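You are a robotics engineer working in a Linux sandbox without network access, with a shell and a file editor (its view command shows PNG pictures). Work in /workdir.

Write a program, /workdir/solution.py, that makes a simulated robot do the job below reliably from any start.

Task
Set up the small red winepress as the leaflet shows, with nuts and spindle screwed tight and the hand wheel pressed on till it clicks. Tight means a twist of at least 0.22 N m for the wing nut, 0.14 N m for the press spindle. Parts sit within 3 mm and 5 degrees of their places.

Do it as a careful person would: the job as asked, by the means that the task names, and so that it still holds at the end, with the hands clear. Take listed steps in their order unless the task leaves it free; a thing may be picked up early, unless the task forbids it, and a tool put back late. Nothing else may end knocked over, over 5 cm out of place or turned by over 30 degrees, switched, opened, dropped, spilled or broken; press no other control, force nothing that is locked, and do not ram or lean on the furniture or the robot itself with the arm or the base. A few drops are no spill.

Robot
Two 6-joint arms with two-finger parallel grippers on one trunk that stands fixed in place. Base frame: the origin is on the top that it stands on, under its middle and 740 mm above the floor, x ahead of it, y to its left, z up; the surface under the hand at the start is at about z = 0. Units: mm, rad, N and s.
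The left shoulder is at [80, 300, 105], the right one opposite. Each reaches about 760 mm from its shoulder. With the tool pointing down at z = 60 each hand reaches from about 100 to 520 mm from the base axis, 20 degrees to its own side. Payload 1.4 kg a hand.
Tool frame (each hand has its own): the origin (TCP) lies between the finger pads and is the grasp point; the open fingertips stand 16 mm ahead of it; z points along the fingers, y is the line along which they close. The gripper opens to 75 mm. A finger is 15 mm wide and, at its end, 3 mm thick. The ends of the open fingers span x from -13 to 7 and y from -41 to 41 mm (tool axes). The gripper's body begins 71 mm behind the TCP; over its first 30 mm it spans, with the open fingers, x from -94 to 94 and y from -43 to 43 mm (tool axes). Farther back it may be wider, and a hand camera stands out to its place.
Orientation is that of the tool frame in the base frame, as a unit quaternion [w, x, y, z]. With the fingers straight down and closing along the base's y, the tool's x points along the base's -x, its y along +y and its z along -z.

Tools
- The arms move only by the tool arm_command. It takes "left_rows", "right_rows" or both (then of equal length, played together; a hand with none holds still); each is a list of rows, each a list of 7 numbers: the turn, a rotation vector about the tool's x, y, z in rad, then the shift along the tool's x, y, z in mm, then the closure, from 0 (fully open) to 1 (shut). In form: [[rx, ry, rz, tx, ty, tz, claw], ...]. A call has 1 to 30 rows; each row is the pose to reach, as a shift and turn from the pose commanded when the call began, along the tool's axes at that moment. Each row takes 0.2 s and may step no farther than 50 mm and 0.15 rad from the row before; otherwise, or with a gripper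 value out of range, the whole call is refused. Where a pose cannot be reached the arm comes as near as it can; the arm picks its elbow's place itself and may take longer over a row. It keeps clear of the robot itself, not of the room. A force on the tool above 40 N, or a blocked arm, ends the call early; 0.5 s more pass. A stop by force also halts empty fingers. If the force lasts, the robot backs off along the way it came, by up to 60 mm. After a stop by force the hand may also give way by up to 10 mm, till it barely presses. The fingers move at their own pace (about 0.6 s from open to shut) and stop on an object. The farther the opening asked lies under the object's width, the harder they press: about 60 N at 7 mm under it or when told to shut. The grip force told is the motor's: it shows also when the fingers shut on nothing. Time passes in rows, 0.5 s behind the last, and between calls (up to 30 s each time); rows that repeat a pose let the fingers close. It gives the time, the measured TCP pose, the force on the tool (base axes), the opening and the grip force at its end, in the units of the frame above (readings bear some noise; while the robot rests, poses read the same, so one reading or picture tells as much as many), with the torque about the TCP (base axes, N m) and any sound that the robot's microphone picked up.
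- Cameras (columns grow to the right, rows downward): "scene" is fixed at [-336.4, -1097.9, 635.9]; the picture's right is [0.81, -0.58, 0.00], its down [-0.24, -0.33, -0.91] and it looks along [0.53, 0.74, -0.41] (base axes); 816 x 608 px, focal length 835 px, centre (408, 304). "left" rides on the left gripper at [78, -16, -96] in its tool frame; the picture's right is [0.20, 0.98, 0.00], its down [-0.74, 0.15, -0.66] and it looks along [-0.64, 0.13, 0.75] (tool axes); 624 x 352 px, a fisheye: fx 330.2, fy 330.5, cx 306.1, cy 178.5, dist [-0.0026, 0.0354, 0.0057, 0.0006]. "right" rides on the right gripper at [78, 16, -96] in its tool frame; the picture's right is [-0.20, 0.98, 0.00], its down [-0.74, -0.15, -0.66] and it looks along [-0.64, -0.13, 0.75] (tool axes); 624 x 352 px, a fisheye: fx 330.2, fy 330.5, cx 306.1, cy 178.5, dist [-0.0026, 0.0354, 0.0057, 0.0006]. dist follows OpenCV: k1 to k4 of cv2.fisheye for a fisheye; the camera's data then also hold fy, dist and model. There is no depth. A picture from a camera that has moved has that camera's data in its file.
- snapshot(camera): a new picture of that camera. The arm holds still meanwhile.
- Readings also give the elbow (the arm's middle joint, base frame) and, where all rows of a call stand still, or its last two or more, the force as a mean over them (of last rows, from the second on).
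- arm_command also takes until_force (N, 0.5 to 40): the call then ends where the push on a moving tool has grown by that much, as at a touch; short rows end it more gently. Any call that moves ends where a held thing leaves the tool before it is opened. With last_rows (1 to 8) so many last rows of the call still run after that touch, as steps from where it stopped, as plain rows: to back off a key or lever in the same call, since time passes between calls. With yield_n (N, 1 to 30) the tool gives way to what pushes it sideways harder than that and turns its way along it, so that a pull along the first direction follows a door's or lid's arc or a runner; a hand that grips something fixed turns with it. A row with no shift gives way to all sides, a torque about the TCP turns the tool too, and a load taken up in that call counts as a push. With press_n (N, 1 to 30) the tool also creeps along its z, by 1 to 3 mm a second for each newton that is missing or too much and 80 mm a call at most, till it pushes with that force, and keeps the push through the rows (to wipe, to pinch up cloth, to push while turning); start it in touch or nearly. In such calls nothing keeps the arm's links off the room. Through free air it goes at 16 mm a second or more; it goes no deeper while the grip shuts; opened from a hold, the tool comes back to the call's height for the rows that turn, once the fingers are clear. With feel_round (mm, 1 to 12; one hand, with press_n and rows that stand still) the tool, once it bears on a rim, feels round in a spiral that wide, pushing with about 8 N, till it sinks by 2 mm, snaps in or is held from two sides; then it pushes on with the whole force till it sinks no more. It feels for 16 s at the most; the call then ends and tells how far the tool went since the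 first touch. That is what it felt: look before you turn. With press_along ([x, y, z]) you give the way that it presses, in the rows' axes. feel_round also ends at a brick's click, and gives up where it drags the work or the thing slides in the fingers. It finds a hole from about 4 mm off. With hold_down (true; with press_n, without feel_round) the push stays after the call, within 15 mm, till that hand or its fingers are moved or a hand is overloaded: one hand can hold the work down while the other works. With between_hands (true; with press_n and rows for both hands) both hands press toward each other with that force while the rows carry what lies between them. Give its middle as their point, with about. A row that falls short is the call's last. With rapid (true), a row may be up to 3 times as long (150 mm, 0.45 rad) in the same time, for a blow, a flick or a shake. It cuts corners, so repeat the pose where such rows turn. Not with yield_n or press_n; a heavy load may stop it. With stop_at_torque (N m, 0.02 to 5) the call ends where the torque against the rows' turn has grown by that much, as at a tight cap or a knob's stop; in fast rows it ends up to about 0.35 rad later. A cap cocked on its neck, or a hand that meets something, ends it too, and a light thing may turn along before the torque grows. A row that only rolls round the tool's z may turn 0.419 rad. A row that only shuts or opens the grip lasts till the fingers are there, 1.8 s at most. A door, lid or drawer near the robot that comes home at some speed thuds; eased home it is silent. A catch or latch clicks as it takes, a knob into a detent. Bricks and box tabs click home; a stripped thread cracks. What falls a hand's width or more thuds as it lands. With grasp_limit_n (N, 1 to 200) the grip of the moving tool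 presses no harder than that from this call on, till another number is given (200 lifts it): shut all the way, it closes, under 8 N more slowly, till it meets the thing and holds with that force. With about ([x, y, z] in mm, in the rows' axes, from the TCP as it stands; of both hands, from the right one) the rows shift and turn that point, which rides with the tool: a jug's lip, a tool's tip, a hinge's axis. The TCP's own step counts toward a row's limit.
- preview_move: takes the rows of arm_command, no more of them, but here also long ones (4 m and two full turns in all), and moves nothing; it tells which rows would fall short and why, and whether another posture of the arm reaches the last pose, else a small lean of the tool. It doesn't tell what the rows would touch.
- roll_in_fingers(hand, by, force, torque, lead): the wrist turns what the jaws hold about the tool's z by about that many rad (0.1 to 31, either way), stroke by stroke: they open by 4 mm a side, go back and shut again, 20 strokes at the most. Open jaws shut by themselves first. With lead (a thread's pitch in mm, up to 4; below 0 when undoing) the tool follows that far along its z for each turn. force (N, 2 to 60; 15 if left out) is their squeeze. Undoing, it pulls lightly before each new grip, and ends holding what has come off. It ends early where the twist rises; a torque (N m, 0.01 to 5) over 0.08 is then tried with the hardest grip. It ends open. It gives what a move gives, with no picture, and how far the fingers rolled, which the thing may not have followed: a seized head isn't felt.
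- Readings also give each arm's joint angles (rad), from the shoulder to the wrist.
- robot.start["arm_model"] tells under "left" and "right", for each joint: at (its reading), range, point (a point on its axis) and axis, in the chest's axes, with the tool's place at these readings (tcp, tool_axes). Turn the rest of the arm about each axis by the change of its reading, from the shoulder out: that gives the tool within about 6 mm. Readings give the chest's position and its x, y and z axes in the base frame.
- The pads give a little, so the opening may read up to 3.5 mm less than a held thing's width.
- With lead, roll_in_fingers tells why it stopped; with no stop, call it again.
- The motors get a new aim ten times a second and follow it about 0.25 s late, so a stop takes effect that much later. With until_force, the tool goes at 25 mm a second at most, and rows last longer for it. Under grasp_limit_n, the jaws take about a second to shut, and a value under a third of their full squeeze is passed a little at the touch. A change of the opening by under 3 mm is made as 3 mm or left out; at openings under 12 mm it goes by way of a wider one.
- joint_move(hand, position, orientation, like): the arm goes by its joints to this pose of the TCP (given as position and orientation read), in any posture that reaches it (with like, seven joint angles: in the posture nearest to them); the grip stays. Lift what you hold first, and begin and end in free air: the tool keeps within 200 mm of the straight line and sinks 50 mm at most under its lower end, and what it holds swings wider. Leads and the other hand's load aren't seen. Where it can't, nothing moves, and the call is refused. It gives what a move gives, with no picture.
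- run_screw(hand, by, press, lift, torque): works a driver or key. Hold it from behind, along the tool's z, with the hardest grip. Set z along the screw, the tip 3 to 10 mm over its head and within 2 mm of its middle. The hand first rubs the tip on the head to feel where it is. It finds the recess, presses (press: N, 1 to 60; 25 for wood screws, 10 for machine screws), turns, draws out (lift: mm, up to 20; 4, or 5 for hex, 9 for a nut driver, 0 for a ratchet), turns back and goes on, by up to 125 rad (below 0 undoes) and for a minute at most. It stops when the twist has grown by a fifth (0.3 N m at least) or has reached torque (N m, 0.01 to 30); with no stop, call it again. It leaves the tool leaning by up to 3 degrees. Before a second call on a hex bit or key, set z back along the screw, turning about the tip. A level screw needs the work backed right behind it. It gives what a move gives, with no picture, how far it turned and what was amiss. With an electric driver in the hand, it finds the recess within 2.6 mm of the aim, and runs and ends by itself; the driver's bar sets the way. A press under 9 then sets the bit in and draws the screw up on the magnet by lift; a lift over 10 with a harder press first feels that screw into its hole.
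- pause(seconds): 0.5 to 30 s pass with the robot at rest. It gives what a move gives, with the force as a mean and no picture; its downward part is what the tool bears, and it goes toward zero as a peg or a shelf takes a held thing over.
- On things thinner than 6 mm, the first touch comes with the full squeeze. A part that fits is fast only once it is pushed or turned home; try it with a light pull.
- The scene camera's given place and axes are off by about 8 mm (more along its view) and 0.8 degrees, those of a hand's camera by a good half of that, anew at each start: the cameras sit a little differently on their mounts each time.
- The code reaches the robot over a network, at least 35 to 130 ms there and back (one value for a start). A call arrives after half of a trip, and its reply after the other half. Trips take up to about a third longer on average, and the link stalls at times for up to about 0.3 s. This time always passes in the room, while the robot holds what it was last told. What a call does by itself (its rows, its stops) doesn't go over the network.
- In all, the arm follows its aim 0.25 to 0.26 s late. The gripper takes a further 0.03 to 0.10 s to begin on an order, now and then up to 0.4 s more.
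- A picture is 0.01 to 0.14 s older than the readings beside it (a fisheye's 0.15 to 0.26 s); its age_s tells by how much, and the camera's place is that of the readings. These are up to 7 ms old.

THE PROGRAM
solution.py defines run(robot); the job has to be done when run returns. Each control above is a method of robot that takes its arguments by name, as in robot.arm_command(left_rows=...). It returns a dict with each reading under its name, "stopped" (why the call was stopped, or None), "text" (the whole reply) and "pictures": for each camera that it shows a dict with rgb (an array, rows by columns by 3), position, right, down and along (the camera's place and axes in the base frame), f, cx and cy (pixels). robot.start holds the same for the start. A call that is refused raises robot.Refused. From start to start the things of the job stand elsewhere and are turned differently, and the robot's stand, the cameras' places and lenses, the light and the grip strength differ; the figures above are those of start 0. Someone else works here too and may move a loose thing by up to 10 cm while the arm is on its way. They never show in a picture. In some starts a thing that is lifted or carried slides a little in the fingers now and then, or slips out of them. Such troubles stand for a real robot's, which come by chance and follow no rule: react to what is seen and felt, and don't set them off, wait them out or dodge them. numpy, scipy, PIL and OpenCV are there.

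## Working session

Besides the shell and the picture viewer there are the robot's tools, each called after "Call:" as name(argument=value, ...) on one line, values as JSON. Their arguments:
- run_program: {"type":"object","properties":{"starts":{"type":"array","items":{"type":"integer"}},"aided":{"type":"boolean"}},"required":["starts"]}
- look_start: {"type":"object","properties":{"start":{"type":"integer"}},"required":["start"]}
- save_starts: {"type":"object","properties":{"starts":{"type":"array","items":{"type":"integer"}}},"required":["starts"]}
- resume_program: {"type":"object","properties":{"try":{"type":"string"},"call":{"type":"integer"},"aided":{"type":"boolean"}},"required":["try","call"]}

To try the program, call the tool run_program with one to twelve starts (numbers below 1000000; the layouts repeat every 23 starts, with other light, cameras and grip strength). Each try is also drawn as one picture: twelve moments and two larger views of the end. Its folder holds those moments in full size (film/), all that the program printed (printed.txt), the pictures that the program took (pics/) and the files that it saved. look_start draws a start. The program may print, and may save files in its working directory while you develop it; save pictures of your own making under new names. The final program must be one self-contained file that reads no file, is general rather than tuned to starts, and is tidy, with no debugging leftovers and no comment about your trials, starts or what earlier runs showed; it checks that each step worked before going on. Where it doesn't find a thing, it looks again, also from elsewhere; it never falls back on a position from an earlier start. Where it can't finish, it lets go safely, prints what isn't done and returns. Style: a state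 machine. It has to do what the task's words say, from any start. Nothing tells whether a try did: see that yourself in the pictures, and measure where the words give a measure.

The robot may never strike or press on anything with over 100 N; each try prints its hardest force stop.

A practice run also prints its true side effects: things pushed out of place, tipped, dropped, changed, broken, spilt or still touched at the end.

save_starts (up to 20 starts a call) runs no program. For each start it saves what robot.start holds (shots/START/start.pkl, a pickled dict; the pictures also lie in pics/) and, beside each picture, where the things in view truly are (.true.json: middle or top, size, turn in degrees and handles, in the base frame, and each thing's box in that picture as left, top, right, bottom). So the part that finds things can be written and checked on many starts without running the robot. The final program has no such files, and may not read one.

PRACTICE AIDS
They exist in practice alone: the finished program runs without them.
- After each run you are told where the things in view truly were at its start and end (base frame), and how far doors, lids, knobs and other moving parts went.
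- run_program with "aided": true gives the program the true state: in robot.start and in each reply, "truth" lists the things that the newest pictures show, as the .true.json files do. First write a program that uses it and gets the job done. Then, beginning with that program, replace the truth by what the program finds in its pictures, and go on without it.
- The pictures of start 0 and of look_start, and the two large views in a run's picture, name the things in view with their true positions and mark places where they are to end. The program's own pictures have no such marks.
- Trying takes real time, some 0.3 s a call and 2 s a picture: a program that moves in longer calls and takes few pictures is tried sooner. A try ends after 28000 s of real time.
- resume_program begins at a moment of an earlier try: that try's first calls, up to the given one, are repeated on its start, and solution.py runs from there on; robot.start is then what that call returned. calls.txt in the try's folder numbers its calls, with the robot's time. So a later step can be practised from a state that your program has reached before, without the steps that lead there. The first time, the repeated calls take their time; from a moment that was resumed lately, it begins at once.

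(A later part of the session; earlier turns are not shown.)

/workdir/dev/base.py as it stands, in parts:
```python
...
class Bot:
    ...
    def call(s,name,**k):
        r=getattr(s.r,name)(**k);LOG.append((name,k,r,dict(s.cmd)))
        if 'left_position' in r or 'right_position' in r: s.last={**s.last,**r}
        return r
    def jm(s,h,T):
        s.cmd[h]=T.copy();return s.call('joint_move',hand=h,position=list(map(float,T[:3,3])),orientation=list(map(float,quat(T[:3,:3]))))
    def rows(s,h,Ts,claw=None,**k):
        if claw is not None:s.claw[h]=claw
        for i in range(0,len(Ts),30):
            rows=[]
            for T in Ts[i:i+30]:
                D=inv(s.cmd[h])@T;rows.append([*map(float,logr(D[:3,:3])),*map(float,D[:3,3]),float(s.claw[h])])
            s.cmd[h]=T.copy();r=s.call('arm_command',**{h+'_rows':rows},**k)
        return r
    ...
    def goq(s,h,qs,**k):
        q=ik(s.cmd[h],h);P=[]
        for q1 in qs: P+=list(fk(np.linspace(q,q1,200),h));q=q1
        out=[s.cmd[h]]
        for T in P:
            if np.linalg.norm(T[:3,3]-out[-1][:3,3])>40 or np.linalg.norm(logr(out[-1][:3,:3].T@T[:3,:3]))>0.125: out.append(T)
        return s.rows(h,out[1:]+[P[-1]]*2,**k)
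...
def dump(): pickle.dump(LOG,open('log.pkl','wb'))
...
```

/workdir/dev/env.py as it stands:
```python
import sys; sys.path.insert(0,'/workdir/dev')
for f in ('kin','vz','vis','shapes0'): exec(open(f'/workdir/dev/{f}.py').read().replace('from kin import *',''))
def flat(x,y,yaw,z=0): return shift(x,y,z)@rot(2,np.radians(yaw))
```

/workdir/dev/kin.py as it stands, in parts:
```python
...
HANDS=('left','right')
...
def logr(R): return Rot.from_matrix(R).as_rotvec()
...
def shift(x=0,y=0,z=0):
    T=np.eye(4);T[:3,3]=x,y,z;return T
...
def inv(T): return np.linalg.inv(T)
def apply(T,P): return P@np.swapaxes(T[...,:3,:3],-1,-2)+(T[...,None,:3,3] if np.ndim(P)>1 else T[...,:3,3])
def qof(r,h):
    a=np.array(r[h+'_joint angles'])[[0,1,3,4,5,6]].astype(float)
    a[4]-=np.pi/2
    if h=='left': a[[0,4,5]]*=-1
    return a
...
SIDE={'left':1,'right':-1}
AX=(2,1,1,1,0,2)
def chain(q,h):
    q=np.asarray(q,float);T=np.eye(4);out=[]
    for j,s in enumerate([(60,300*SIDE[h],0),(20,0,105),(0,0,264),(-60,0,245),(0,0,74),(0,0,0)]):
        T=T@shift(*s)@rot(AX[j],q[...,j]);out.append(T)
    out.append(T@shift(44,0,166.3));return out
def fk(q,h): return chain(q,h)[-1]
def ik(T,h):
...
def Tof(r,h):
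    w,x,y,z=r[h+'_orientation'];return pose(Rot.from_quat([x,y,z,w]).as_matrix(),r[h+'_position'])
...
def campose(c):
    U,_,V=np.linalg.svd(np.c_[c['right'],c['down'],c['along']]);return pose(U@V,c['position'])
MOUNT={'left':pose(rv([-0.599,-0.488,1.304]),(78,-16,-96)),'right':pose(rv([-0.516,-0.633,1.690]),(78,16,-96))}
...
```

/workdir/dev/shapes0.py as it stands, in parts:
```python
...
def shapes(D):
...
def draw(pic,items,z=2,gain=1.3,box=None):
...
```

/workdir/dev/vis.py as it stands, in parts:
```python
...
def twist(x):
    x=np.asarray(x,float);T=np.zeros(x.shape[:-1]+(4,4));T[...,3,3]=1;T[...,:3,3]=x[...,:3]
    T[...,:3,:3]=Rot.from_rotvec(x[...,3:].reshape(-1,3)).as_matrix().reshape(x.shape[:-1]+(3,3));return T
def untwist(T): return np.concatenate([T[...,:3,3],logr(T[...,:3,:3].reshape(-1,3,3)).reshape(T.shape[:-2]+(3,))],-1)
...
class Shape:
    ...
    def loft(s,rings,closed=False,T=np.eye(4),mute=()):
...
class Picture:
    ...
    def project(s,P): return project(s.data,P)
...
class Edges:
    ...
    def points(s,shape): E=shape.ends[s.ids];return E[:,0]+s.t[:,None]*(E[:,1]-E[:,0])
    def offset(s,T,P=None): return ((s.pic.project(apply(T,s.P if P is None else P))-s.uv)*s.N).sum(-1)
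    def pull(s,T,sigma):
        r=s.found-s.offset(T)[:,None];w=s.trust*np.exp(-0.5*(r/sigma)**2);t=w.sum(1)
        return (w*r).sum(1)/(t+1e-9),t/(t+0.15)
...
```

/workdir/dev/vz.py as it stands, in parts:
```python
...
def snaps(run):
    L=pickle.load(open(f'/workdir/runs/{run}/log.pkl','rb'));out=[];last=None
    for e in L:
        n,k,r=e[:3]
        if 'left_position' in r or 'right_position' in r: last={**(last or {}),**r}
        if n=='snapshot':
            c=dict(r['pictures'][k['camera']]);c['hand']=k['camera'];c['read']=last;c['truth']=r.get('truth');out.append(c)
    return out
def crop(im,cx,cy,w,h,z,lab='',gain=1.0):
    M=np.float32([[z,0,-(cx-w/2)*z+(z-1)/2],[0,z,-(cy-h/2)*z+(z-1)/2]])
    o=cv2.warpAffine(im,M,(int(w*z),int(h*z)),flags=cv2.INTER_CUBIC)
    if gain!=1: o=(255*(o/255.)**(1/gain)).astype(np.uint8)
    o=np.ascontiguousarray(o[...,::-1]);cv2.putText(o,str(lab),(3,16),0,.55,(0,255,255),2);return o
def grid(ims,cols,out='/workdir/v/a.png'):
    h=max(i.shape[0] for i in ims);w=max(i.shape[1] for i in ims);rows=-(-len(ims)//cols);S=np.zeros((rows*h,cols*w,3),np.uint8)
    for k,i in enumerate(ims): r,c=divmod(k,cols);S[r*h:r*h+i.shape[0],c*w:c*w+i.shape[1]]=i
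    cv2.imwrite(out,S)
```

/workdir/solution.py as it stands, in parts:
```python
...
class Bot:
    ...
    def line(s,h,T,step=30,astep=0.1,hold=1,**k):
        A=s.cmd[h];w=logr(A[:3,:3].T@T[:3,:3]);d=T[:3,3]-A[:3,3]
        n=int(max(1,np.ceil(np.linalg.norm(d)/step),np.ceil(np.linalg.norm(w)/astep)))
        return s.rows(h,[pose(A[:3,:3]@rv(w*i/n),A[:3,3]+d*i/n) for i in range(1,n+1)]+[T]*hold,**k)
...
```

```bash
cd /workdir; cat > dev/t3.py <<'E'
exec(open('/workdir/dev/env.py').read())
P=snaps('005_start1')[16:]+snaps('004_start1')[8:]
keep,C,W,D,cov,pairs=pickle.load(open('/workdir/dev/t2.pkl','rb'));P=[P[i] for i in keep];C=np.array(C)
h='left'
Q=np.array([qof(c['read'],h) for c in P]);R=np.array([campose(c) for c in P]);Tr=np.array([Tof(c['read'],h) for c in P])
print('fk-tcp',untwist(inv(fk(Q,h))@Tr).std(0),'tcp-cam',untwist(inv(Tr)@R).std(0),'fk-cam',untwist(inv(fk(Q,h))@R).std(0))
X0=twist(untwist(inv(Tr)@R).mean(0));Rt=R@inv(X0);Ct=C@inv(X0);Q=ik(Rt,h)
ew=logr(Ct[:,:3,:3]@Rt[:,:3,:3].transpose(0,2,1));print('world rot err',np.degrees(ew.mean(0)),np.degrees(ew.std(0)))
et=untwist(inv(Rt)@Ct);print('tool err',et.mean(0),et.std(0))
ch=chain(Q,h)
def adj(F):  # twist in frame F -> twist in tool frame
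    A=inv(Rt)@F;return np.stack([untwist(A@DT[k+1]@inv(A))/STEP[k] for k in range(6)],-1)
I=np.tile(np.eye(4),(len(Q),1,1));base=I@shift(60,300,0)
J=np.stack([adj(ch[j])[:,:,3+AX[j]] for j in range(6)],-1)
mass=[(1,(0,0,132),1.4),(2,(-55,0,125),1.0),(3,(0,0,50),.45),(4,(0,0,0),.4),(5,(10,0,70),.8)]
tau=np.zeros((len(Q),6))
for l,p,m in mass:
    c=apply(ch[l],np.array(p,float))
    for j in range(l+1): tau[:,j]+=(np.cross(c-ch[j][:,:3,3],[0,0,-9.81*m])*ch[j][:,:3,AX[j]]).sum(1)/1000
Wt=np.array([1,1,1,200,200,200.])
def fit(name,*B):
    A=np.concatenate(B,-1)*Wt[:,None];A=A.reshape(-1,A.shape[-1]);y=(et*Wt).ravel();s=np.linalg.norm(A,axis=0)+1e-9
    x=np.linalg.solve((A/s).T@(A/s)+1e-5*np.eye(len(s)),(A/s).T@y)/s;r=(y-A@x).reshape(-1,6)/Wt
    print(name,len(x),r[:,:3].std(0),np.degrees(r[:,3:].std(0)));return x,r
M=adj(Rt);B=adj(base)
fit('off',J,M);x,_=fit('off+base',J,M,B);print(x)
x,_=fit('+flex',J,M,B,J*tau[:,None]);print(x)
x,r=fit('+sign',J,M,B,J*tau[:,None],J*np.tanh(tau/0.1)[:,None]);print(x)
x,_=fit('+scale',J,M,B,J*tau[:,None],J*Q[:,None]);print(x)
x,_=fit('+sin',J,M,B,J*tau[:,None],J*np.sin(Q)[:,None],J*np.cos(Q)[:,None]);print(x)
fit('alllinks',B,*[adj(c) for c in ch[:6]],J*tau[:,None])
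E
python3 dev/t3.py
```

```text
fk-tcp [0.268 0.244 0.266 0.001 0.001 0.001] tcp-cam [0.786 0.814 0.402 0.001 0.001 0.001] fk-cam [0.818 0.862 0.449 0.001 0.001 0.001]
world rot err [-0.653  0.186  0.178] [1.697 1.365 0.42 ]
tool err [ 0.905 -2.491  1.844  0.001  0.004 -0.011] [3.428 3.983 2.948 0.021 0.027 0.018]Traceback (most recent call last):
  File "/workdir/dev/t3.py", line 14, in <module>
    J=np.stack([adj(ch[j])[:,:,3+AX[j]] for j in range(6)],-1)
                ~~~^^^^^^^
  File "/workdir/dev/t3.py", line 12, in adj
    A=inv(Rt)@F;return np.stack([untwist(A@DT[k+1]@inv(A))/STEP[k] for k in range(6)],-1)
                                           ^^
NameError: name 'DT' is not defined. Did you mean: 'D0'?
```

```bash
cd /workdir; sed -i "s#^h='left'#exec(open('/workdir/dev/ba.py').read());h='left'#" dev/t3.py; python3 dev/t3.py
```

```text
fk-tcp [0.268 0.244 0.266 0.001 0.001 0.001] tcp-cam [0.786 0.814 0.402 0.001 0.001 0.001] fk-cam [0.818 0.862 0.449 0.001 0.001 0.001]
world rot err [-0.653  0.186  0.178] [1.697 1.365 0.42 ]
tool err [ 0.905 -2.491  1.844  0.001  0.004 -0.011] [3.428 3.983 2.948 0.021 0.027 0.018]
off 12 [2.657 2.573 2.299] [0.546 0.92  0.569]
off+base 18 [1.23  0.821 1.109] [0.262 0.301 0.179]
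[ 0.003  0.023  0.012  0.009  0.027 -0.006  0.069 -2.394 -1.901  0.    -0.005 -0.003  7.716  2.452  0.556  0.003 -0.027  0.003]
+flex 24 [1.077 0.697 0.877] [0.183 0.225 0.157]
[ 0.003  0.014  0.009  0.003  0.028 -0.006  0.075 -2.46  -0.551  0.    -0.004 -0.003  8.082  2.377  1.973  0.003 -0.029  0.003  0.     0.001  0.001  0.008  0.013 -0.016]
+sign 30 [1.059 0.687 0.87 ] [0.17  0.223 0.15 ]
[ 0.003  0.007  0.005 -0.     0.028 -0.006  0.129 -2.43  -0.628  0.    -0.004 -0.003  8.152  2.178  2.263  0.003 -0.029  0.003  0.     0.001  0.001  0.005  0.019  0.04   0.     0.007  0.005
  0.004 -0.002 -0.005]
+scale 30 [1.061 0.69  0.891] [0.181 0.222 0.157]
[ 0.003  0.022 -0.003  0.001  0.028 -0.006  0.096 -2.467 -0.48   0.    -0.004 -0.003  8.163  2.393  1.991  0.003 -0.029  0.003  0.    -0.001  0.003  0.008  0.013 -0.026  0.     0.012  0.
  0.002  0.    -0.   ]
+sin 36 [1.041 0.676 0.869] [0.187 0.22  0.147]
[ 0.003  0.023  0.002 -0.006  0.025 -0.005  0.141 -2.423 -0.515 -0.    -0.004 -0.003  8.248  2.444  1.822  0.003 -0.029  0.003  0.    -0.001  0.003  0.008  0.018 -0.016  0.001  0.011 -0.004
  0.009  0.003  0.    -0.001 -0.002 -0.001  0.005  0.003 -0.002]
alllinks 48 [1.027 0.646 0.888] [0.18  0.219 0.151]
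```

```bash
cd /workdir; sed -i 's#Rt=R@inv(X0);Ct#print("world diff",(R[:,:3,3]-(Tr@X0)[:,:3,3]).mean(0),(R[:,:3,3]-(Tr@X0)[:,:3,3]).std(0));Rt=Tr.copy();Rt[:,:3,:3]=(R@inv(X0))[:,:3,:3];Ct#' dev/t3.py; cat >> dev/t3.py <<'E'
x,r=fit('flex',J,M,B,J*tau[:,None])
Ji=np.linalg.solve(J.transpose(0,2,1)@(J*Wt[:,None]**2)+np.eye(6)*100,(J.transpose(0,2,1)@(r*Wt**2)[...,None]))[...,0]
print(np.degrees(Ji).std(0))
L=pickle.load(open('/workdir/runs/005_start1/log.pkl','rb'));E=[ik(c[h],h)-qof(r,h) for n,k,r,c in L if n=='arm_command'][16:]
E=np.array([E[i] for i in keep if i<len(E)]);n=len(E);print('tracking err deg',np.degrees(E).mean(0),np.degrees(E).std(0));print([np.corrcoef(E[:,j],Ji[:n,j])[0,1].round(2) for j in range(6)])
print(np.degrees(E[:14]).round(2))
E
python3 dev/t3.py | grep -v "^\[ 0.003\|^  0"
```

```text
fk-tcp [0.268 0.244 0.266 0.001 0.001 0.001] tcp-cam [0.786 0.814 0.402 0.001 0.001 0.001] fk-cam [0.818 0.862 0.449 0.001 0.001 0.001]
world diff [-0.438  0.96  -0.279] [0.283 0.325 0.253]
world rot err [-0.653  0.186  0.178] [1.697 1.365 0.42 ]
tool err [ 0.905 -2.492  1.843  0.001  0.004 -0.011] [3.434 4.329 2.981 0.021 0.027 0.018]
off 12 [2.511 2.681 2.332] [0.55  0.92  0.568]
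off+base 18 [1.21  0.822 1.115] [0.266 0.304 0.179]
+flex 24 [1.06  0.714 0.879] [0.188 0.226 0.157]
+sign 30 [1.044 0.714 0.872] [0.174 0.224 0.151]
+scale 30 [1.043 0.708 0.888] [0.186 0.224 0.158]
+sin 36 [1.034 0.702 0.868] [0.19  0.22  0.146]
alllinks 48 [1.021 0.673 0.891] [0.184 0.222 0.151]
flex 24 [1.06  0.714 0.879] [0.188 0.226 0.157]
[0.262 0.301 0.569 0.474 0.236 0.255]
tracking err deg [ 0.042  0.19   0.134  0.09  -0.065  0.124] [0.294 0.728 0.79  0.691 0.434 0.444]
[np.float64(-0.15), np.float64(-0.2), np.float64(-0.1), np.float64(0.15), np.float64(-0.3), np.float64(0.12)]
[[ 0.06 -0.4  -0.61  0.56  0.45  0.02]
 [ 0.12  0.12  0.77 -0.42  0.55 -0.08]
 [-0.02 -0.85  0.64 -0.64 -0.27  0.47]
 [ 0.12  0.33  0.11 -0.29  0.5   0.25]
 [-0.22  1.34 -1.68  0.44 -0.58 -0.56]
 [ 0.05  0.1   1.26 -0.82  0.6   0.18]
 [ 0.24 -1.35  0.59 -0.67  0.32  0.19]
 [-0.23  0.97 -0.27 -0.09 -0.26 -0.29]
 [-0.01  1.59 -1.37 -0.29 -0.11 -0.02]
 [ 0.25 -0.78  0.27  0.59 -0.47  0.32]
 [ 0.19  0.22  1.1   0.17 -0.05  0.65]
 [ 0.54  0.59  0.32  0.49 -0.16  0.93]
 [ 0.49 -0.35  1.    0.67 -0.16  0.43]
 [-0.01  0.4   0.15  1.16 -0.33  0.46]]
```

```bash
cd /workdir
cat > dev/e3.py <<'E'
def run(robot):
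    b=Bot(robot)
    for h in HANDS:
        q0=np.array([0.5*SIDE[h],0.25,1.3,1.1,0.2,0.3]);b.jm(h,fk(q0,h))
        for a in list(np.arange(0,3.1,.3))+list(np.arange(2.7,-3.1,-.3))+list(np.arange(-2.7,0.1,.3)):
            r=b.rows(h,[fk(q0+np.radians(a),h)]*2)
        r=b.call('pause',seconds=3)
        b.goq(h,[np.array([0,-0.1,1.4,1.4,0.6*SIDE[h],-1.9*SIDE[h]])])
        for c in (0,.25,.5,.7,.85,1):
            r=b.rows(h,[b.cmd[h]]*5,claw=c);b.call('snapshot',camera=h);print(h,c,r[h+'_opening'],r[h+'_grip_force'])
    dump()
E
cat dev/kin.py dev/base.py dev/e3.py > solution.py
```

```text
(no output)
```

Call:
run_program(starts=[3,10])

```text
start 3: the program ran to its end; ended at 123 s after 112 calls; force stops 0; side effects: none; picture: runs/006_start3/film.png
truly, at the start (base frame, mm): juice beaker middle [212.0, -437.0, 20.0], turned 162.0 degrees; stave ring middle [484.0, 189.0, 11.0], turned -92.0 degrees; oak stave middle [173.0, 276.0, 51.0], turned -64.0 degrees; oak stave middle [192.0, 238.0, 51.0], turned -64.0 degrees; oak stave middle [211.0, 199.0, 51.0], turned -64.0 degrees; oak stave middle [230.0, 161.0, 51.0], turned -64.0 degrees; oak stave middle [225.0, 302.0, 51.0], turned -64.0 degrees; oak stave middle [244.0, 264.0, 51.0], turned -64.0 degrees; oak stave middle [263.0, 225.0, 51.0], turned -64.0 degrees; oak stave middle [282.0, 187.0, 51.0], turned -64.0 degrees; basket hoop middle [595.0, 333.0, 9.0], turned 173.0 degrees; pomace parcel middle [463.0, -506.0, 18.0], turned 13.0 degrees; oak plunger middle [315.0, -295.0, 33.0], turned 72.0 degrees; press yoke middle [325.0, 79.0, 7.0], turned 6.0 degrees; wing nut middle [561.0, -387.0, 9.0], turned -168.0 degrees; wing nut middle [488.0, -420.0, 9.0],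 turned -122.0 degrees
truly, at the end (base frame, mm): juice beaker middle [212.0, -437.0, 20.0], turned 162.0 degrees; stave ring middle [484.0, 189.0, 11.0], turned -92.0 degrees; oak stave middle [173.0, 276.0, 51.0], turned -64.0 degrees; oak stave middle [192.0, 238.0, 51.0], turned -64.0 degrees; oak stave middle [211.0, 199.0, 51.0], turned -64.0 degrees; oak stave middle [230.0, 161.0, 51.0], turned -64.0 degrees; oak stave middle [225.0, 302.0, 51.0], turned -64.0 degrees; oak stave middle [244.0, 264.0, 51.0], turned -64.0 degrees; oak stave middle [263.0, 225.0, 51.0], turned -64.0 degrees; oak stave middle [282.0, 187.0, 51.0], turned -64.0 degrees; basket hoop middle [595.0, 333.0, 9.0], turned 173.0 degrees; pomace parcel middle [463.0, -506.0, 18.0], turned 13.0 degrees; oak plunger middle [315.0, -295.0, 33.0], turned 72.0 degrees; press yoke middle [325.0, 79.0, 7.0], turned 6.0 degrees; wing nut middle [561.0, -387.0, 9.0], turned -168.0 degrees; wing nut middle [488.0, -420.0, 9.0], turned -122.0 degrees
left 0 75.1 0.0
left 0.25 56.1 0.1
left 0.5 38.1 0.1
left 0.7 23.1 0.0
left 0.85 10.9 0.0
left 1 0.0 44.4
right 0 75.1 0.0
right 0.25 56.1 0.0
right 0.5 38.1 0.1
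right 0.7 23.1 0.1
right 0.85 10.9 0.0
right 1 0.0 44.6

start 10: the program ran to its end; ended at 116 s after 112 calls; force stops 0; side effects: none; picture: runs/006_start10/film.png
truly, at the start (base frame, mm): juice beaker middle [195.0, -371.0, 20.0], turned 115.0 degrees; stave ring middle [458.0, 171.0, 11.0], turned -81.0 degrees; oak stave middle [214.0, 306.0, 51.0], turned -119.0 degrees; oak stave middle [193.0, 268.0, 51.0], turned -119.0 degrees; oak stave middle [172.0, 230.0, 51.0], turned -119.0 degrees; oak stave middle [152.0, 193.0, 51.0], turned -119.0 degrees; oak stave middle [265.0, 277.0, 51.0], turned -119.0 degrees; oak stave middle [244.0, 240.0, 51.0], turned -119.0 degrees; oak stave middle [223.0, 202.0, 51.0], turned -119.0 degrees; oak stave middle [202.0, 165.0, 51.0], turned -119.0 degrees; basket hoop middle [603.0, 296.0, 9.0], turned 95.0 degrees; pomace parcel middle [578.0, -373.0, 18.0], turned 51.0 degrees; oak plunger middle [397.0, -303.0, 33.0], turned -40.0 degrees; press yoke middle [350.0, 50.0, 7.0], turned -178.0 degrees; wing nut middle [479.0, -418.0, 9.0], turned 151.0 degrees; wing nut middle [478.0, -116.0, 9.0], turned -173.0 degrees
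truly, at the end (base frame, mm): juice beaker middle [195.0, -371.0, 20.0], turned 115.0 degrees; stave ring middle [458.0, 171.0, 11.0], turned -81.0 degrees; oak stave middle [214.0, 306.0, 51.0], turned -119.0 degrees; oak stave middle [193.0, 268.0, 51.0], turned -119.0 degrees; oak stave middle [172.0, 230.0, 51.0], turned -119.0 degrees; oak stave middle [152.0, 193.0, 51.0], turned -119.0 degrees; oak stave middle [265.0, 277.0, 51.0], turned -119.0 degrees; oak stave middle [244.0, 240.0, 51.0], turned -119.0 degrees; oak stave middle [223.0, 202.0, 51.0], turned -119.0 degrees; oak stave middle [202.0, 165.0, 51.0], turned -119.0 degrees; basket hoop middle [603.0, 296.0, 9.0], turned 95.0 degrees; pomace parcel middle [578.0, -373.0, 18.0], turned 51.0 degrees; oak plunger middle [397.0, -303.0, 33.0], turned -40.0 degrees; press yoke middle [350.0, 50.0, 7.0], turned -178.0 degrees; wing nut middle [479.0, -418.0, 9.0], turned 151.0 degrees; wing nut middle [478.0, -116.0, 9.0], turned -173.0 degrees
left 0 75.0 0.1
left 0.25 55.9 0.0
left 0.5 38.0 0.1
left 0.7 23.0 0.0
left 0.85 11.0 0.2
left 1 0.0 39.9
right 0 75.0 0.0
right 0.25 55.9 0.1
right 0.5 38.0 0.0
right 0.7 23.0 0.1
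right 0.85 11.0 0.1
right 1 0.0 40.1
```

```bash
cd /workdir; ls -l --time-style=full-iso runs/006_start*/log.pkl runs/006_start*/solution.py | cut -c30-; python3 - <<'E'
exec(open('/workdir/dev/env.py').read())
im=np.full((900,1500,3),255,np.uint8);row=0
for run in('006_start3','006_start10'):
    L=pickle.load(open(f'runs/{run}/log.pkl','rb'))
    for h in HANDS:
        q0=np.array([0.5*SIDE[h],0.25,1.3,1.1,0.2,0.3])
        A=[(np.degrees(ik(c[h],h)-q0),np.degrees(qof(r,h)-q0)) for n,k,r,c in L if n=='arm_command' and h+'_rows' in k][:41]
        for j in range(6):
            o=np.array([125+250*j,112+225*row]);pts=np.int32([o+33*np.array([a[j],-b[j]]) for a,b in A])
            cv2.line(im,tuple(o+[-100,100]),tuple(o+[100,-100]),(200,200,200));cv2.polylines(im,[pts],False,(255,0,0),1,cv2.LINE_AA)
            for p in pts: cv2.circle(im,tuple(p),2,(0,0,200),-1)
        row+=1
cv2.imwrite('v/b.png',im)
P=snaps('006_start3');grid([crop(P[i]['rgb'],312,176,624,352,1.25,i,1.8) for i in(0,2,5,6,8,11)],2)
E
```

```text
6496 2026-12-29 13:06:56.389874116 +0000 runs/006_start10/log.pkl
6276 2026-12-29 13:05:29.494235512 +0000 runs/006_start10/solution.py
6388 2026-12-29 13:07:03.645874381 +0000 runs/006_start3/log.pkl
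6276 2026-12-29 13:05:29.653169243 +0000 runs/006_start3/solution.py
```

View /workdir/v/b.png

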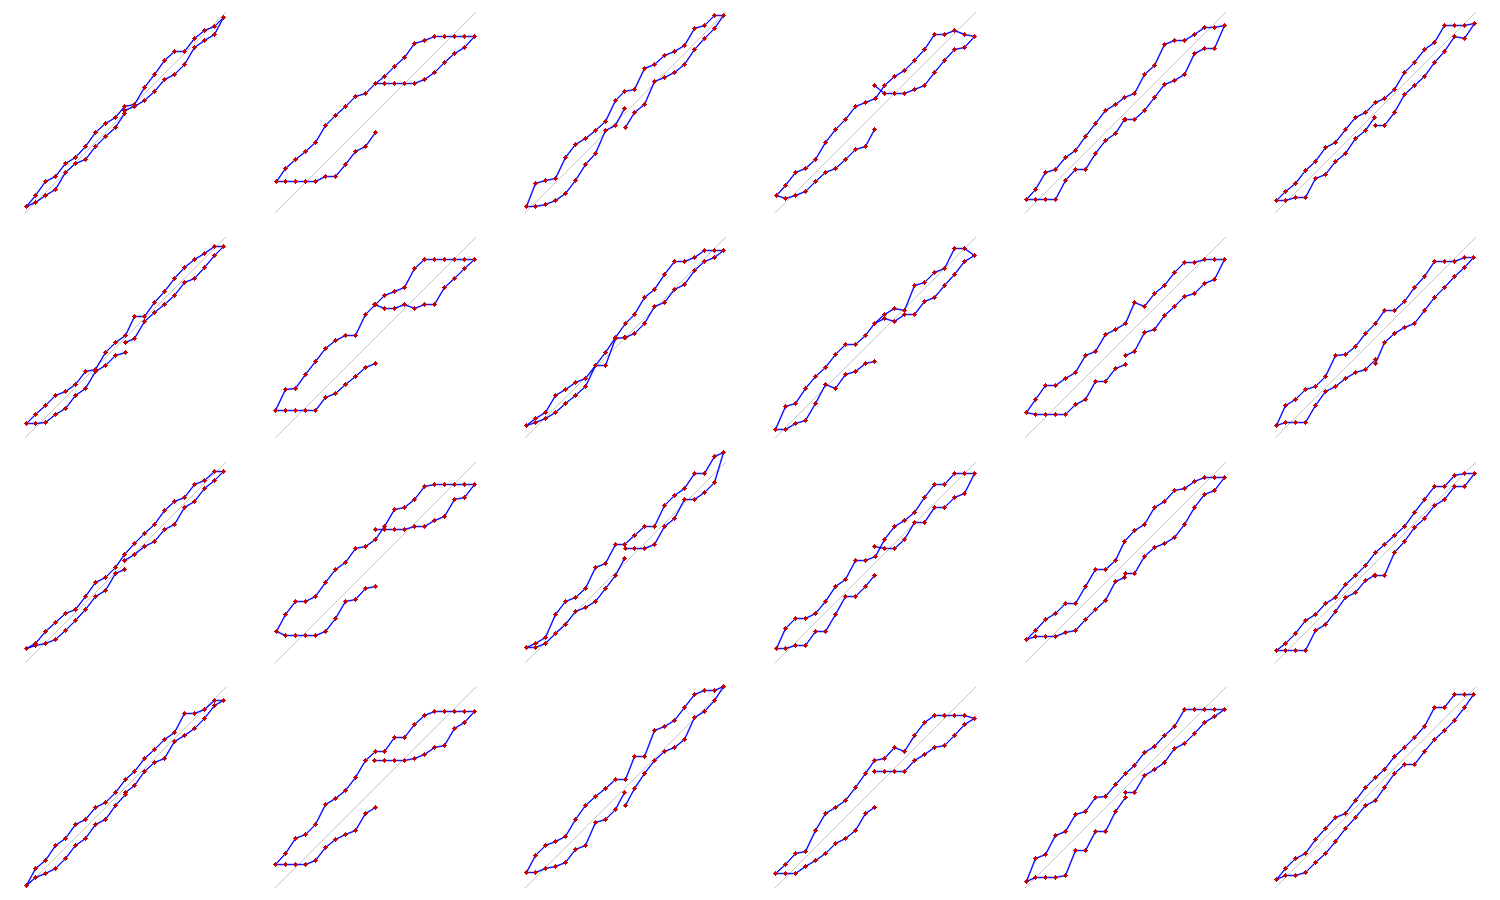

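View /workdir/v/a.png

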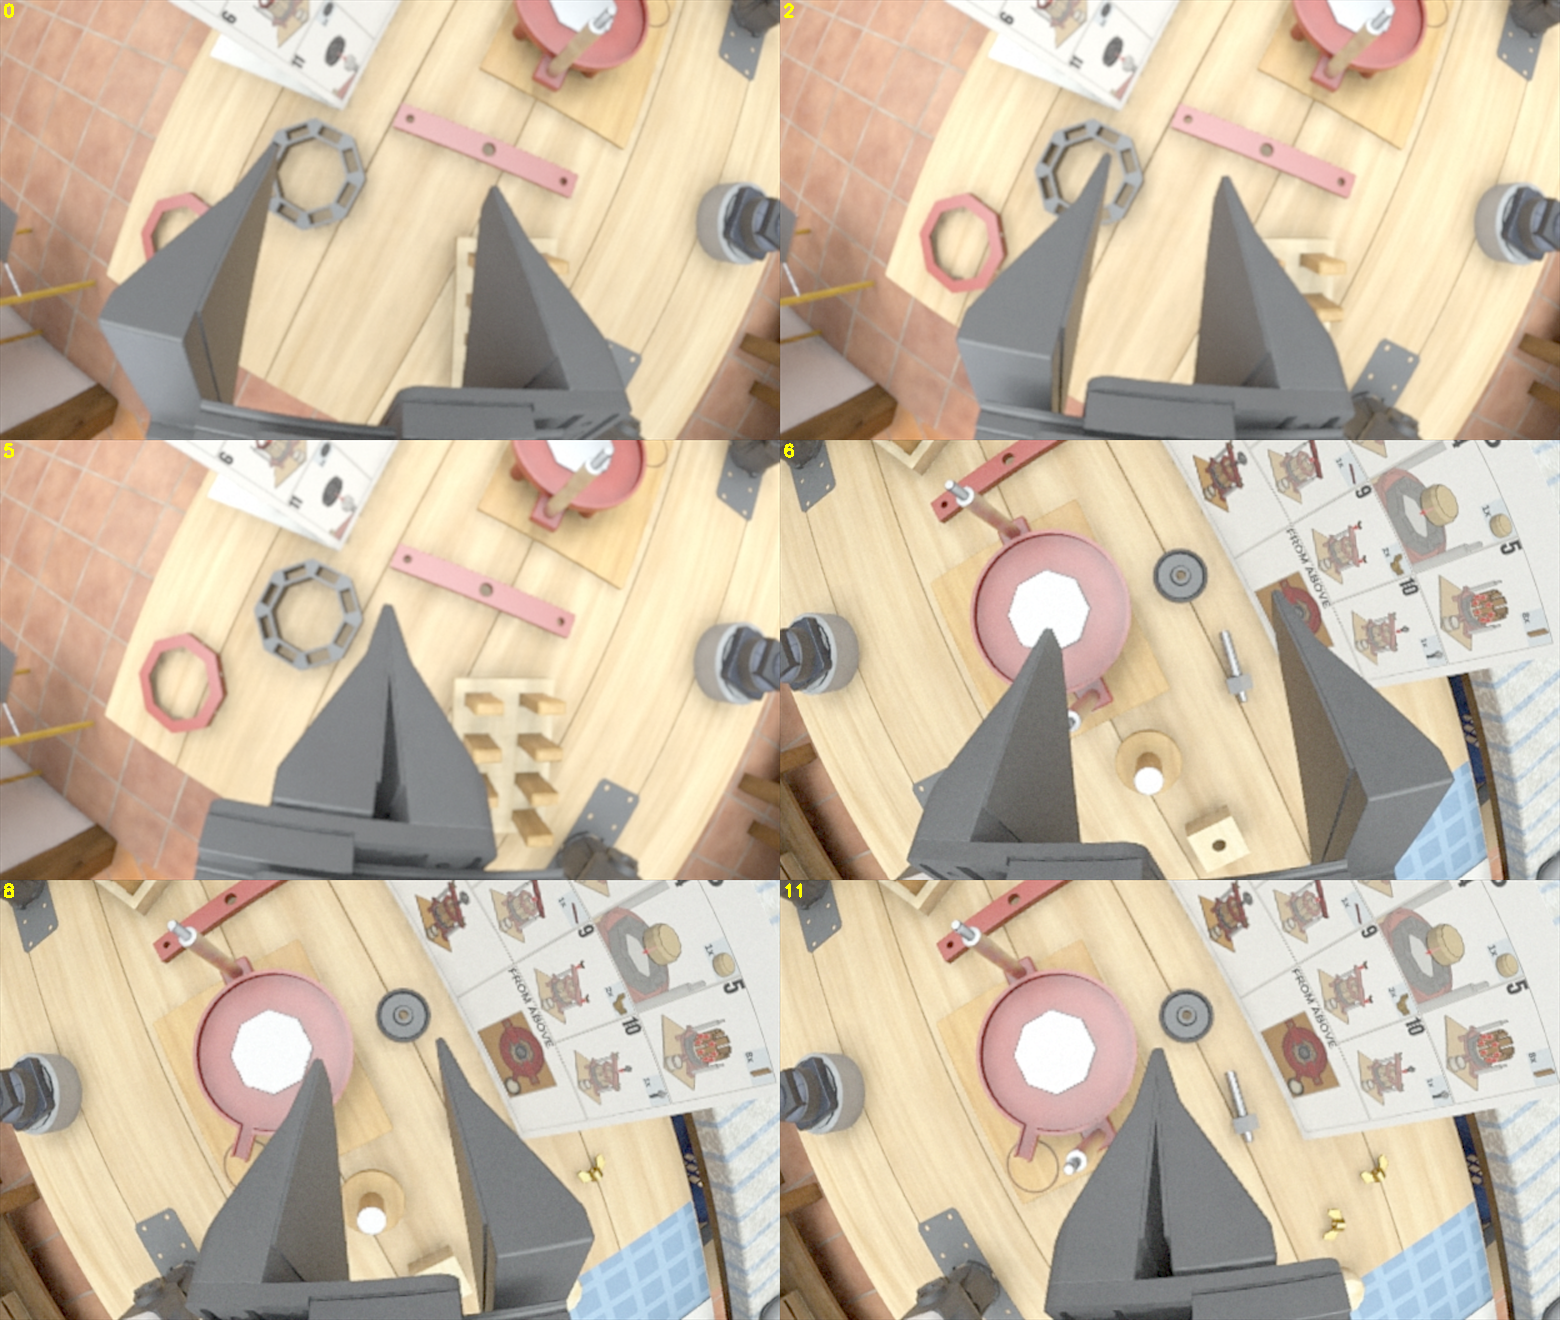

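```bash
cd /workdir; cat > dev/t4.py <<'E'
exec(open('/workdir/dev/env.py').read())
from scipy.optimize import least_squares
P=snaps('006_start3')+snaps('006_start10');c=P[0]
def tri(obs):
    f=lambda p:np.concatenate([project(c,apply(inv(MOUNT[h]),np.array([p[0],k*(p[1]+o/2),p[2]])))-np.array(uv)/1.25 for h,k,o,uv in obs])
    s=least_squares(f,[0,5,-30.]);print(s.x,np.abs(s.fun).max())
tri([('left',-1,75,(275,143)),('left',-1,38,(325,155)),('left',1,75,(495,187)),('right',-1,75,(268,189)),('right',1,75,(496,153))])
tri([('left',-1,75,(100,318)),('left',-1,38,(178,345)),('right',1,75,(672,337)),('right',1,38,(592,358))])
tri([('left',-1,75,(183,337)),('left',-1,38,(271,357)),('right',1,75,(588,357)),('right',1,38,(500,372))])
FD=dict(t_z=16,t_x0=-3,t_x1=3,t_y=2.5,t_i=0.0,k_z=-5,k_x0=-14,k_x1=5.5,k_y=7,k_i=0.0,w_z=-52,w_x0=-50,w_x1=13,w_y=24,w_i=3,b_z=-72,b_x0=-66,b_x1=12,b_y=22,b_i=3,k_o0=-12,w_o0=-45,b_o0=-60)
def finger(D,k):
    R=[[(D[n+'_x1'],D[n+'_y'],D[n+'_z']),(D.get(n+'_o0',D[n+'_x0']),D[n+'_y'],D[n+'_z']),(D[n+'_x0'],D[n+'_i'],D[n+'_z']),(D[n+'_x1'],D[n+'_i'],D[n+'_z'])] for n in 'bwkt']
    R=np.array(R,float)*[1,k,1];return Shape().loft(R if k>0 else R[:,::-1])
ims=[]
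for i in(0,2,6,8):
    c=P[i];o=c['read'][c['hand']+'_opening'];Mi=inv(MOUNT[c['hand']])
    ims.append(draw(Picture(c),[(finger(FD,k),Mi@shift(0,k*o/2,0)) for k in(1,-1)],1.6,1.8,(60,100,480,252)))
grid(ims,2)
E
python3 dev/t4.py
```

```text
[ 7.141  0.311 14.921] 4.366428257749064
[  5.368  23.338 -58.074] 9.877335693114247
[  3.751   4.736 -56.704] 8.662009396033454
```

View /workdir/v/a.png

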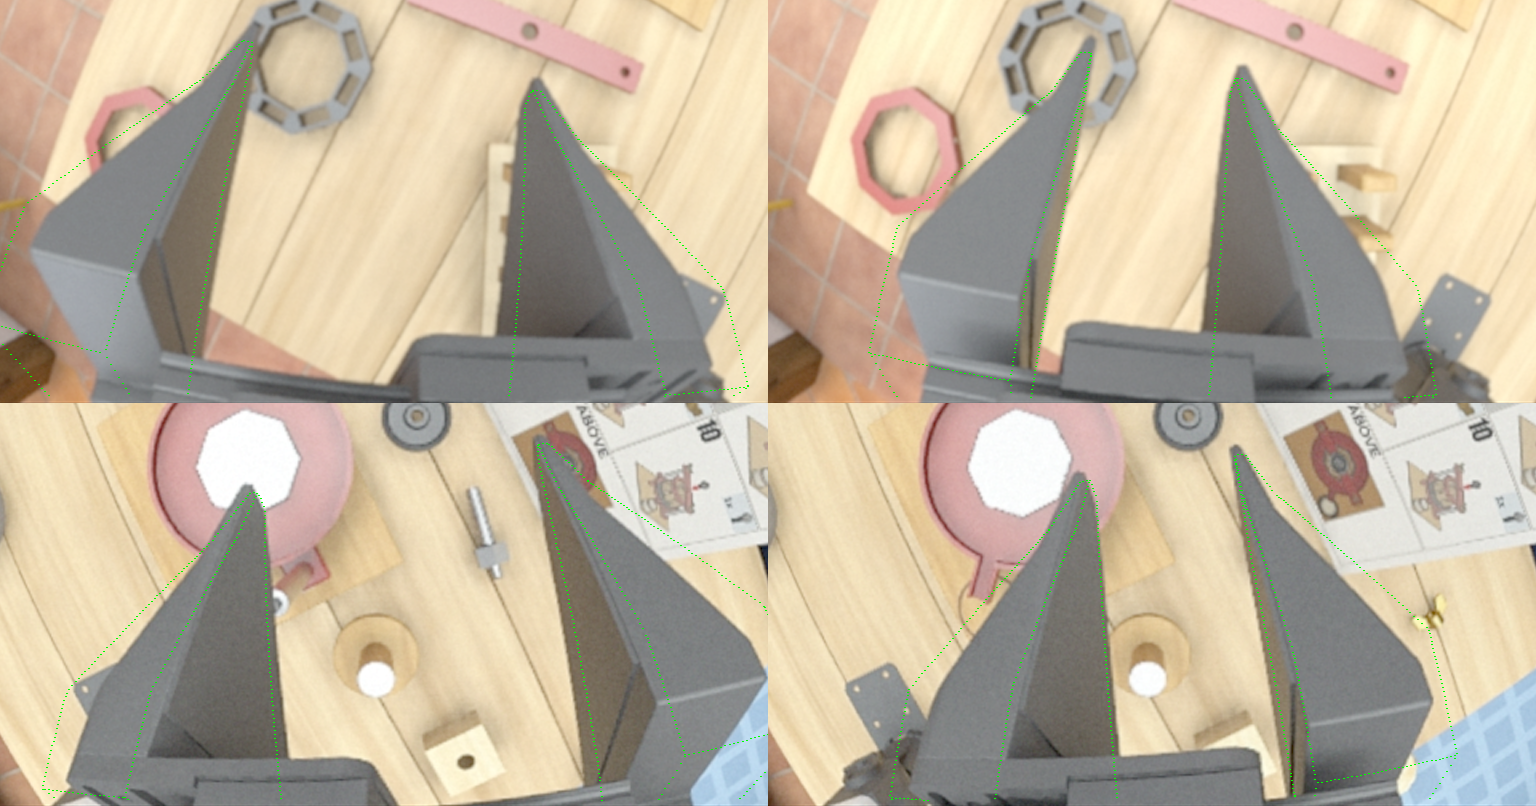

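```bash
cd /workdir; cat >> dev/ba.py <<'E'
def gfit(obs,nb,sd,D,fixed,shapes,sched,sdD=2.0,verbose=True):
    """obs: (pic, name, blocks, f(list of 4x4)->T, occl(list of 4x4,S)->tris list). nb twist blocks with prior sd."""
    keys=[k for k in D if k not in fixed];n=6*nb+len(keys);D0=dict(D);D=dict(D);X=np.zeros((nb,6));sd=np.broadcast_to(sd,(nb,6))
    for reach,sg in sched:
        S=shapes(D);S1={k:shapes({**D,k:D[k]+0.02}) for k in keys}
        dep={m:[i for i,k in enumerate(keys) if S1[k][m].ends.shape==S[m].ends.shape and np.abs(S1[k][m].ends-S[m].ends).max()>1e-6] for m in S};M=[]
        for pic,m,bl,f,oc in obs:
            U=list(twist(X[bl]));e=Edges(pic,S[m],f(*U),oc(S,*U),reach)
            if e.n>3: M.append((m,bl,f,e,e.P.copy(),np.array([(e.points(S1[keys[k]][m])-e.P)/0.02 for k in dep[m]]).reshape(-1,e.n,3)))
        base=np.array([D[k] for k in keys]);x=base*0
        for it in range(6):
            H=np.zeros((n,n));g=np.zeros(n);rr=[];ww=[]
            def add(idx,J,r,w): H[np.ix_(idx,idx)]+=(J*w)@J.T;g[idx]+=(J*w)@r
            for m,bl,f,e,P0,dP in M:
                e.P=P0+np.tensordot(x[dep[m]],dP,1);U=list(twist(X[bl]));T=f(*U);r,w=e.pull(T,sg);o=e.offset(T)
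                J=[(e.offset(f(*U[:k],twist(X[b]+np.diag(STEP)),*U[k+1:]))-o)/STEP[:,None] for k,b in enumerate(bl)]+[(e.offset(T,e.P+0.05*dP)-o).reshape(-1,e.n)/0.05]
                add(np.concatenate([6*b+np.arange(6) for b in bl]+[6*nb+np.array(dep[m],int)]),np.concatenate(J),r,w/sg**2);rr.append(r);ww.append(w)
            add(np.arange(n),np.eye(n),np.r_[-X.ravel(),np.array([D0[k] for k in keys])-base-x],np.r_[1/sd.ravel()**2,np.full(len(keys),1/sdD**2)])
            d=np.linalg.solve(H,g)*1.5;X=X+d[:6*nb].reshape(nb,6);x=x+d[6*nb:]
        D.update(zip(keys,base+x));rr=np.concatenate(rr);ww=np.concatenate(ww)
        if verbose: print(sg,'w',ww.mean().round(2),'rms',np.sqrt((ww*rr**2).sum()/ww.sum()).round(3))
    return X,D
def show(D): print(','.join(f'{k}={float(v):.1f}' for k,v in D.items()))
E
cat > dev/t4.py <<'E'
exec(open('/workdir/dev/env.py').read());exec(open('/workdir/dev/ba.py').read())
import glob
FD=dict(t_z=16,t_x0=-2,t_x1=4,t_y=2.5,t_i=0.0,k_z=-3,k_x0=-12,k_x1=5,k_y=6,k_i=0.0,m_z=-48,m_x0=-42,m_x1=5,m_y=22,m_i=3.5,w_z=-57,w_x0=-48,w_x1=5,w_y=23,w_i=4.5,b_z=-71,b_x0=-58,b_x1=-4,b_y=22,b_i=4.5)
def finger(D,k):
    R=[[(D[n+'_x1'],D[n+'_y'],D[n+'_z']),(D[n+'_x0']*(0.6 if n!='t' else 1),D[n+'_y'],D[n+'_z']),(D[n+'_x0'],D[n+'_i'],D[n+'_z']),(D[n+'_x1'],D[n+'_i'],D[n+'_z'])] for n in 'bwmkt']
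    R=np.array(R,float)*[1,k,1];return Shape().loft(R if k>0 else R[:,::-1],mute=(0,))
def fs(D): return {1:finger(D,1),-1:finger(D,-1)}
body=Shape().box(42,70,-100,-68,(-38,0))
G=[];G.append(snaps('006_start3')[:6]);G.append(snaps('006_start3')[6:]);G.append(snaps('006_start10')[:6]);G.append(snaps('006_start10')[6:]);G.append([snaps('005_start1')[i] for i in(0,17,25,29,34,38,45)])
for p in sorted(glob.glob('shots/*/start.pkl'))[:30]:
    st=pickle.load(open(p,'rb'))
    for h in HANDS: G.append([dict(st['pictures'][h],hand=h,read=st)])
obs=[]
for b,g in enumerate(G):
    for c in g:
        pic=Picture(c);c['pic']=pic;h=c['hand'];o=c['read'][h+'_opening']
        for k in(1,-1):
            obs.append((pic,k,[b],lambda U,h=h,k=k,o=o:inv(MOUNT[h]@U)@shift(0,k*o/2,0),lambda S,U,h=h,k=k,o=o:[apply(inv(MOUNT[h]@U)@shift(0,-k*o/2,0),S[-k].tris),apply(inv(MOUNT[h]@U),body.tris)]))
X,FD=gfit(obs,len(G),[2.5]*3+[.006]*3,FD,('t_z','t_i','b_z'),fs,((16,7),(12,5),(8,3),(6,2),(4,1.2),(3,0.8),(3,0.7)),sdD=1.0);show(FD)
for s in(0,1): print(X[5+s::2].mean(0),X[5+s::2].std(0))
print(untwist(MOUNT['left']@twist(X[4])@inv(MOUNT['left'])))
ims=[]
for b,i in((0,0),(0,2),(1,0),(1,4)):
    c=G[b][i];o=c['read'][c['hand']+'_opening'];Mi=inv(MOUNT[c['hand']]@twist(X[b]))
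    ims.append(draw(c['pic'],[(finger(FD,k),Mi@shift(0,k*o/2,0)) for k in(1,-1)]+[(body,Mi)],1.6,1.8,(60,100,480,252)))
grid(ims,2)
E
python3 dev/t4.py
```

```text
7 w 0.72 rms 2.883
5 w 0.76 rms 1.942
3 w 0.73 rms 1.304
2 w 0.71 rms 0.977
1.2 w 0.67 rms 0.688
0.8 w 0.63 rms 0.442
0.7 w 0.61 rms 0.385
t_z=16.0,t_x0=-3.3,t_x1=8.3,t_y=3.0,t_i=0.0,k_z=-10.5,k_x0=-26.7,k_x1=8.5,k_y=7.5,k_i=0.8,m_z=-51.4,m_x0=-63.0,m_x1=8.6,m_y=24.4,m_i=3.4,w_z=-61.6,w_x0=-48.0,w_x1=9.3,w_y=25.3,w_i=5.1,b_z=-71.0,b_x0=-58.0,b_x1=-10.8,b_y=24.7,b_i=-2.4
[ 0.514 -1.95  -2.185 -0.002  0.001  0.   ] [2.531 2.399 4.279 0.005 0.005 0.006]
[-0.968 -2.308 -0.644  0.004  0.003  0.001] [2.731 2.198 4.245 0.008 0.005 0.006]
[ 2.731 -2.869 -0.191 -0.001 -0.006 -0.004]
```

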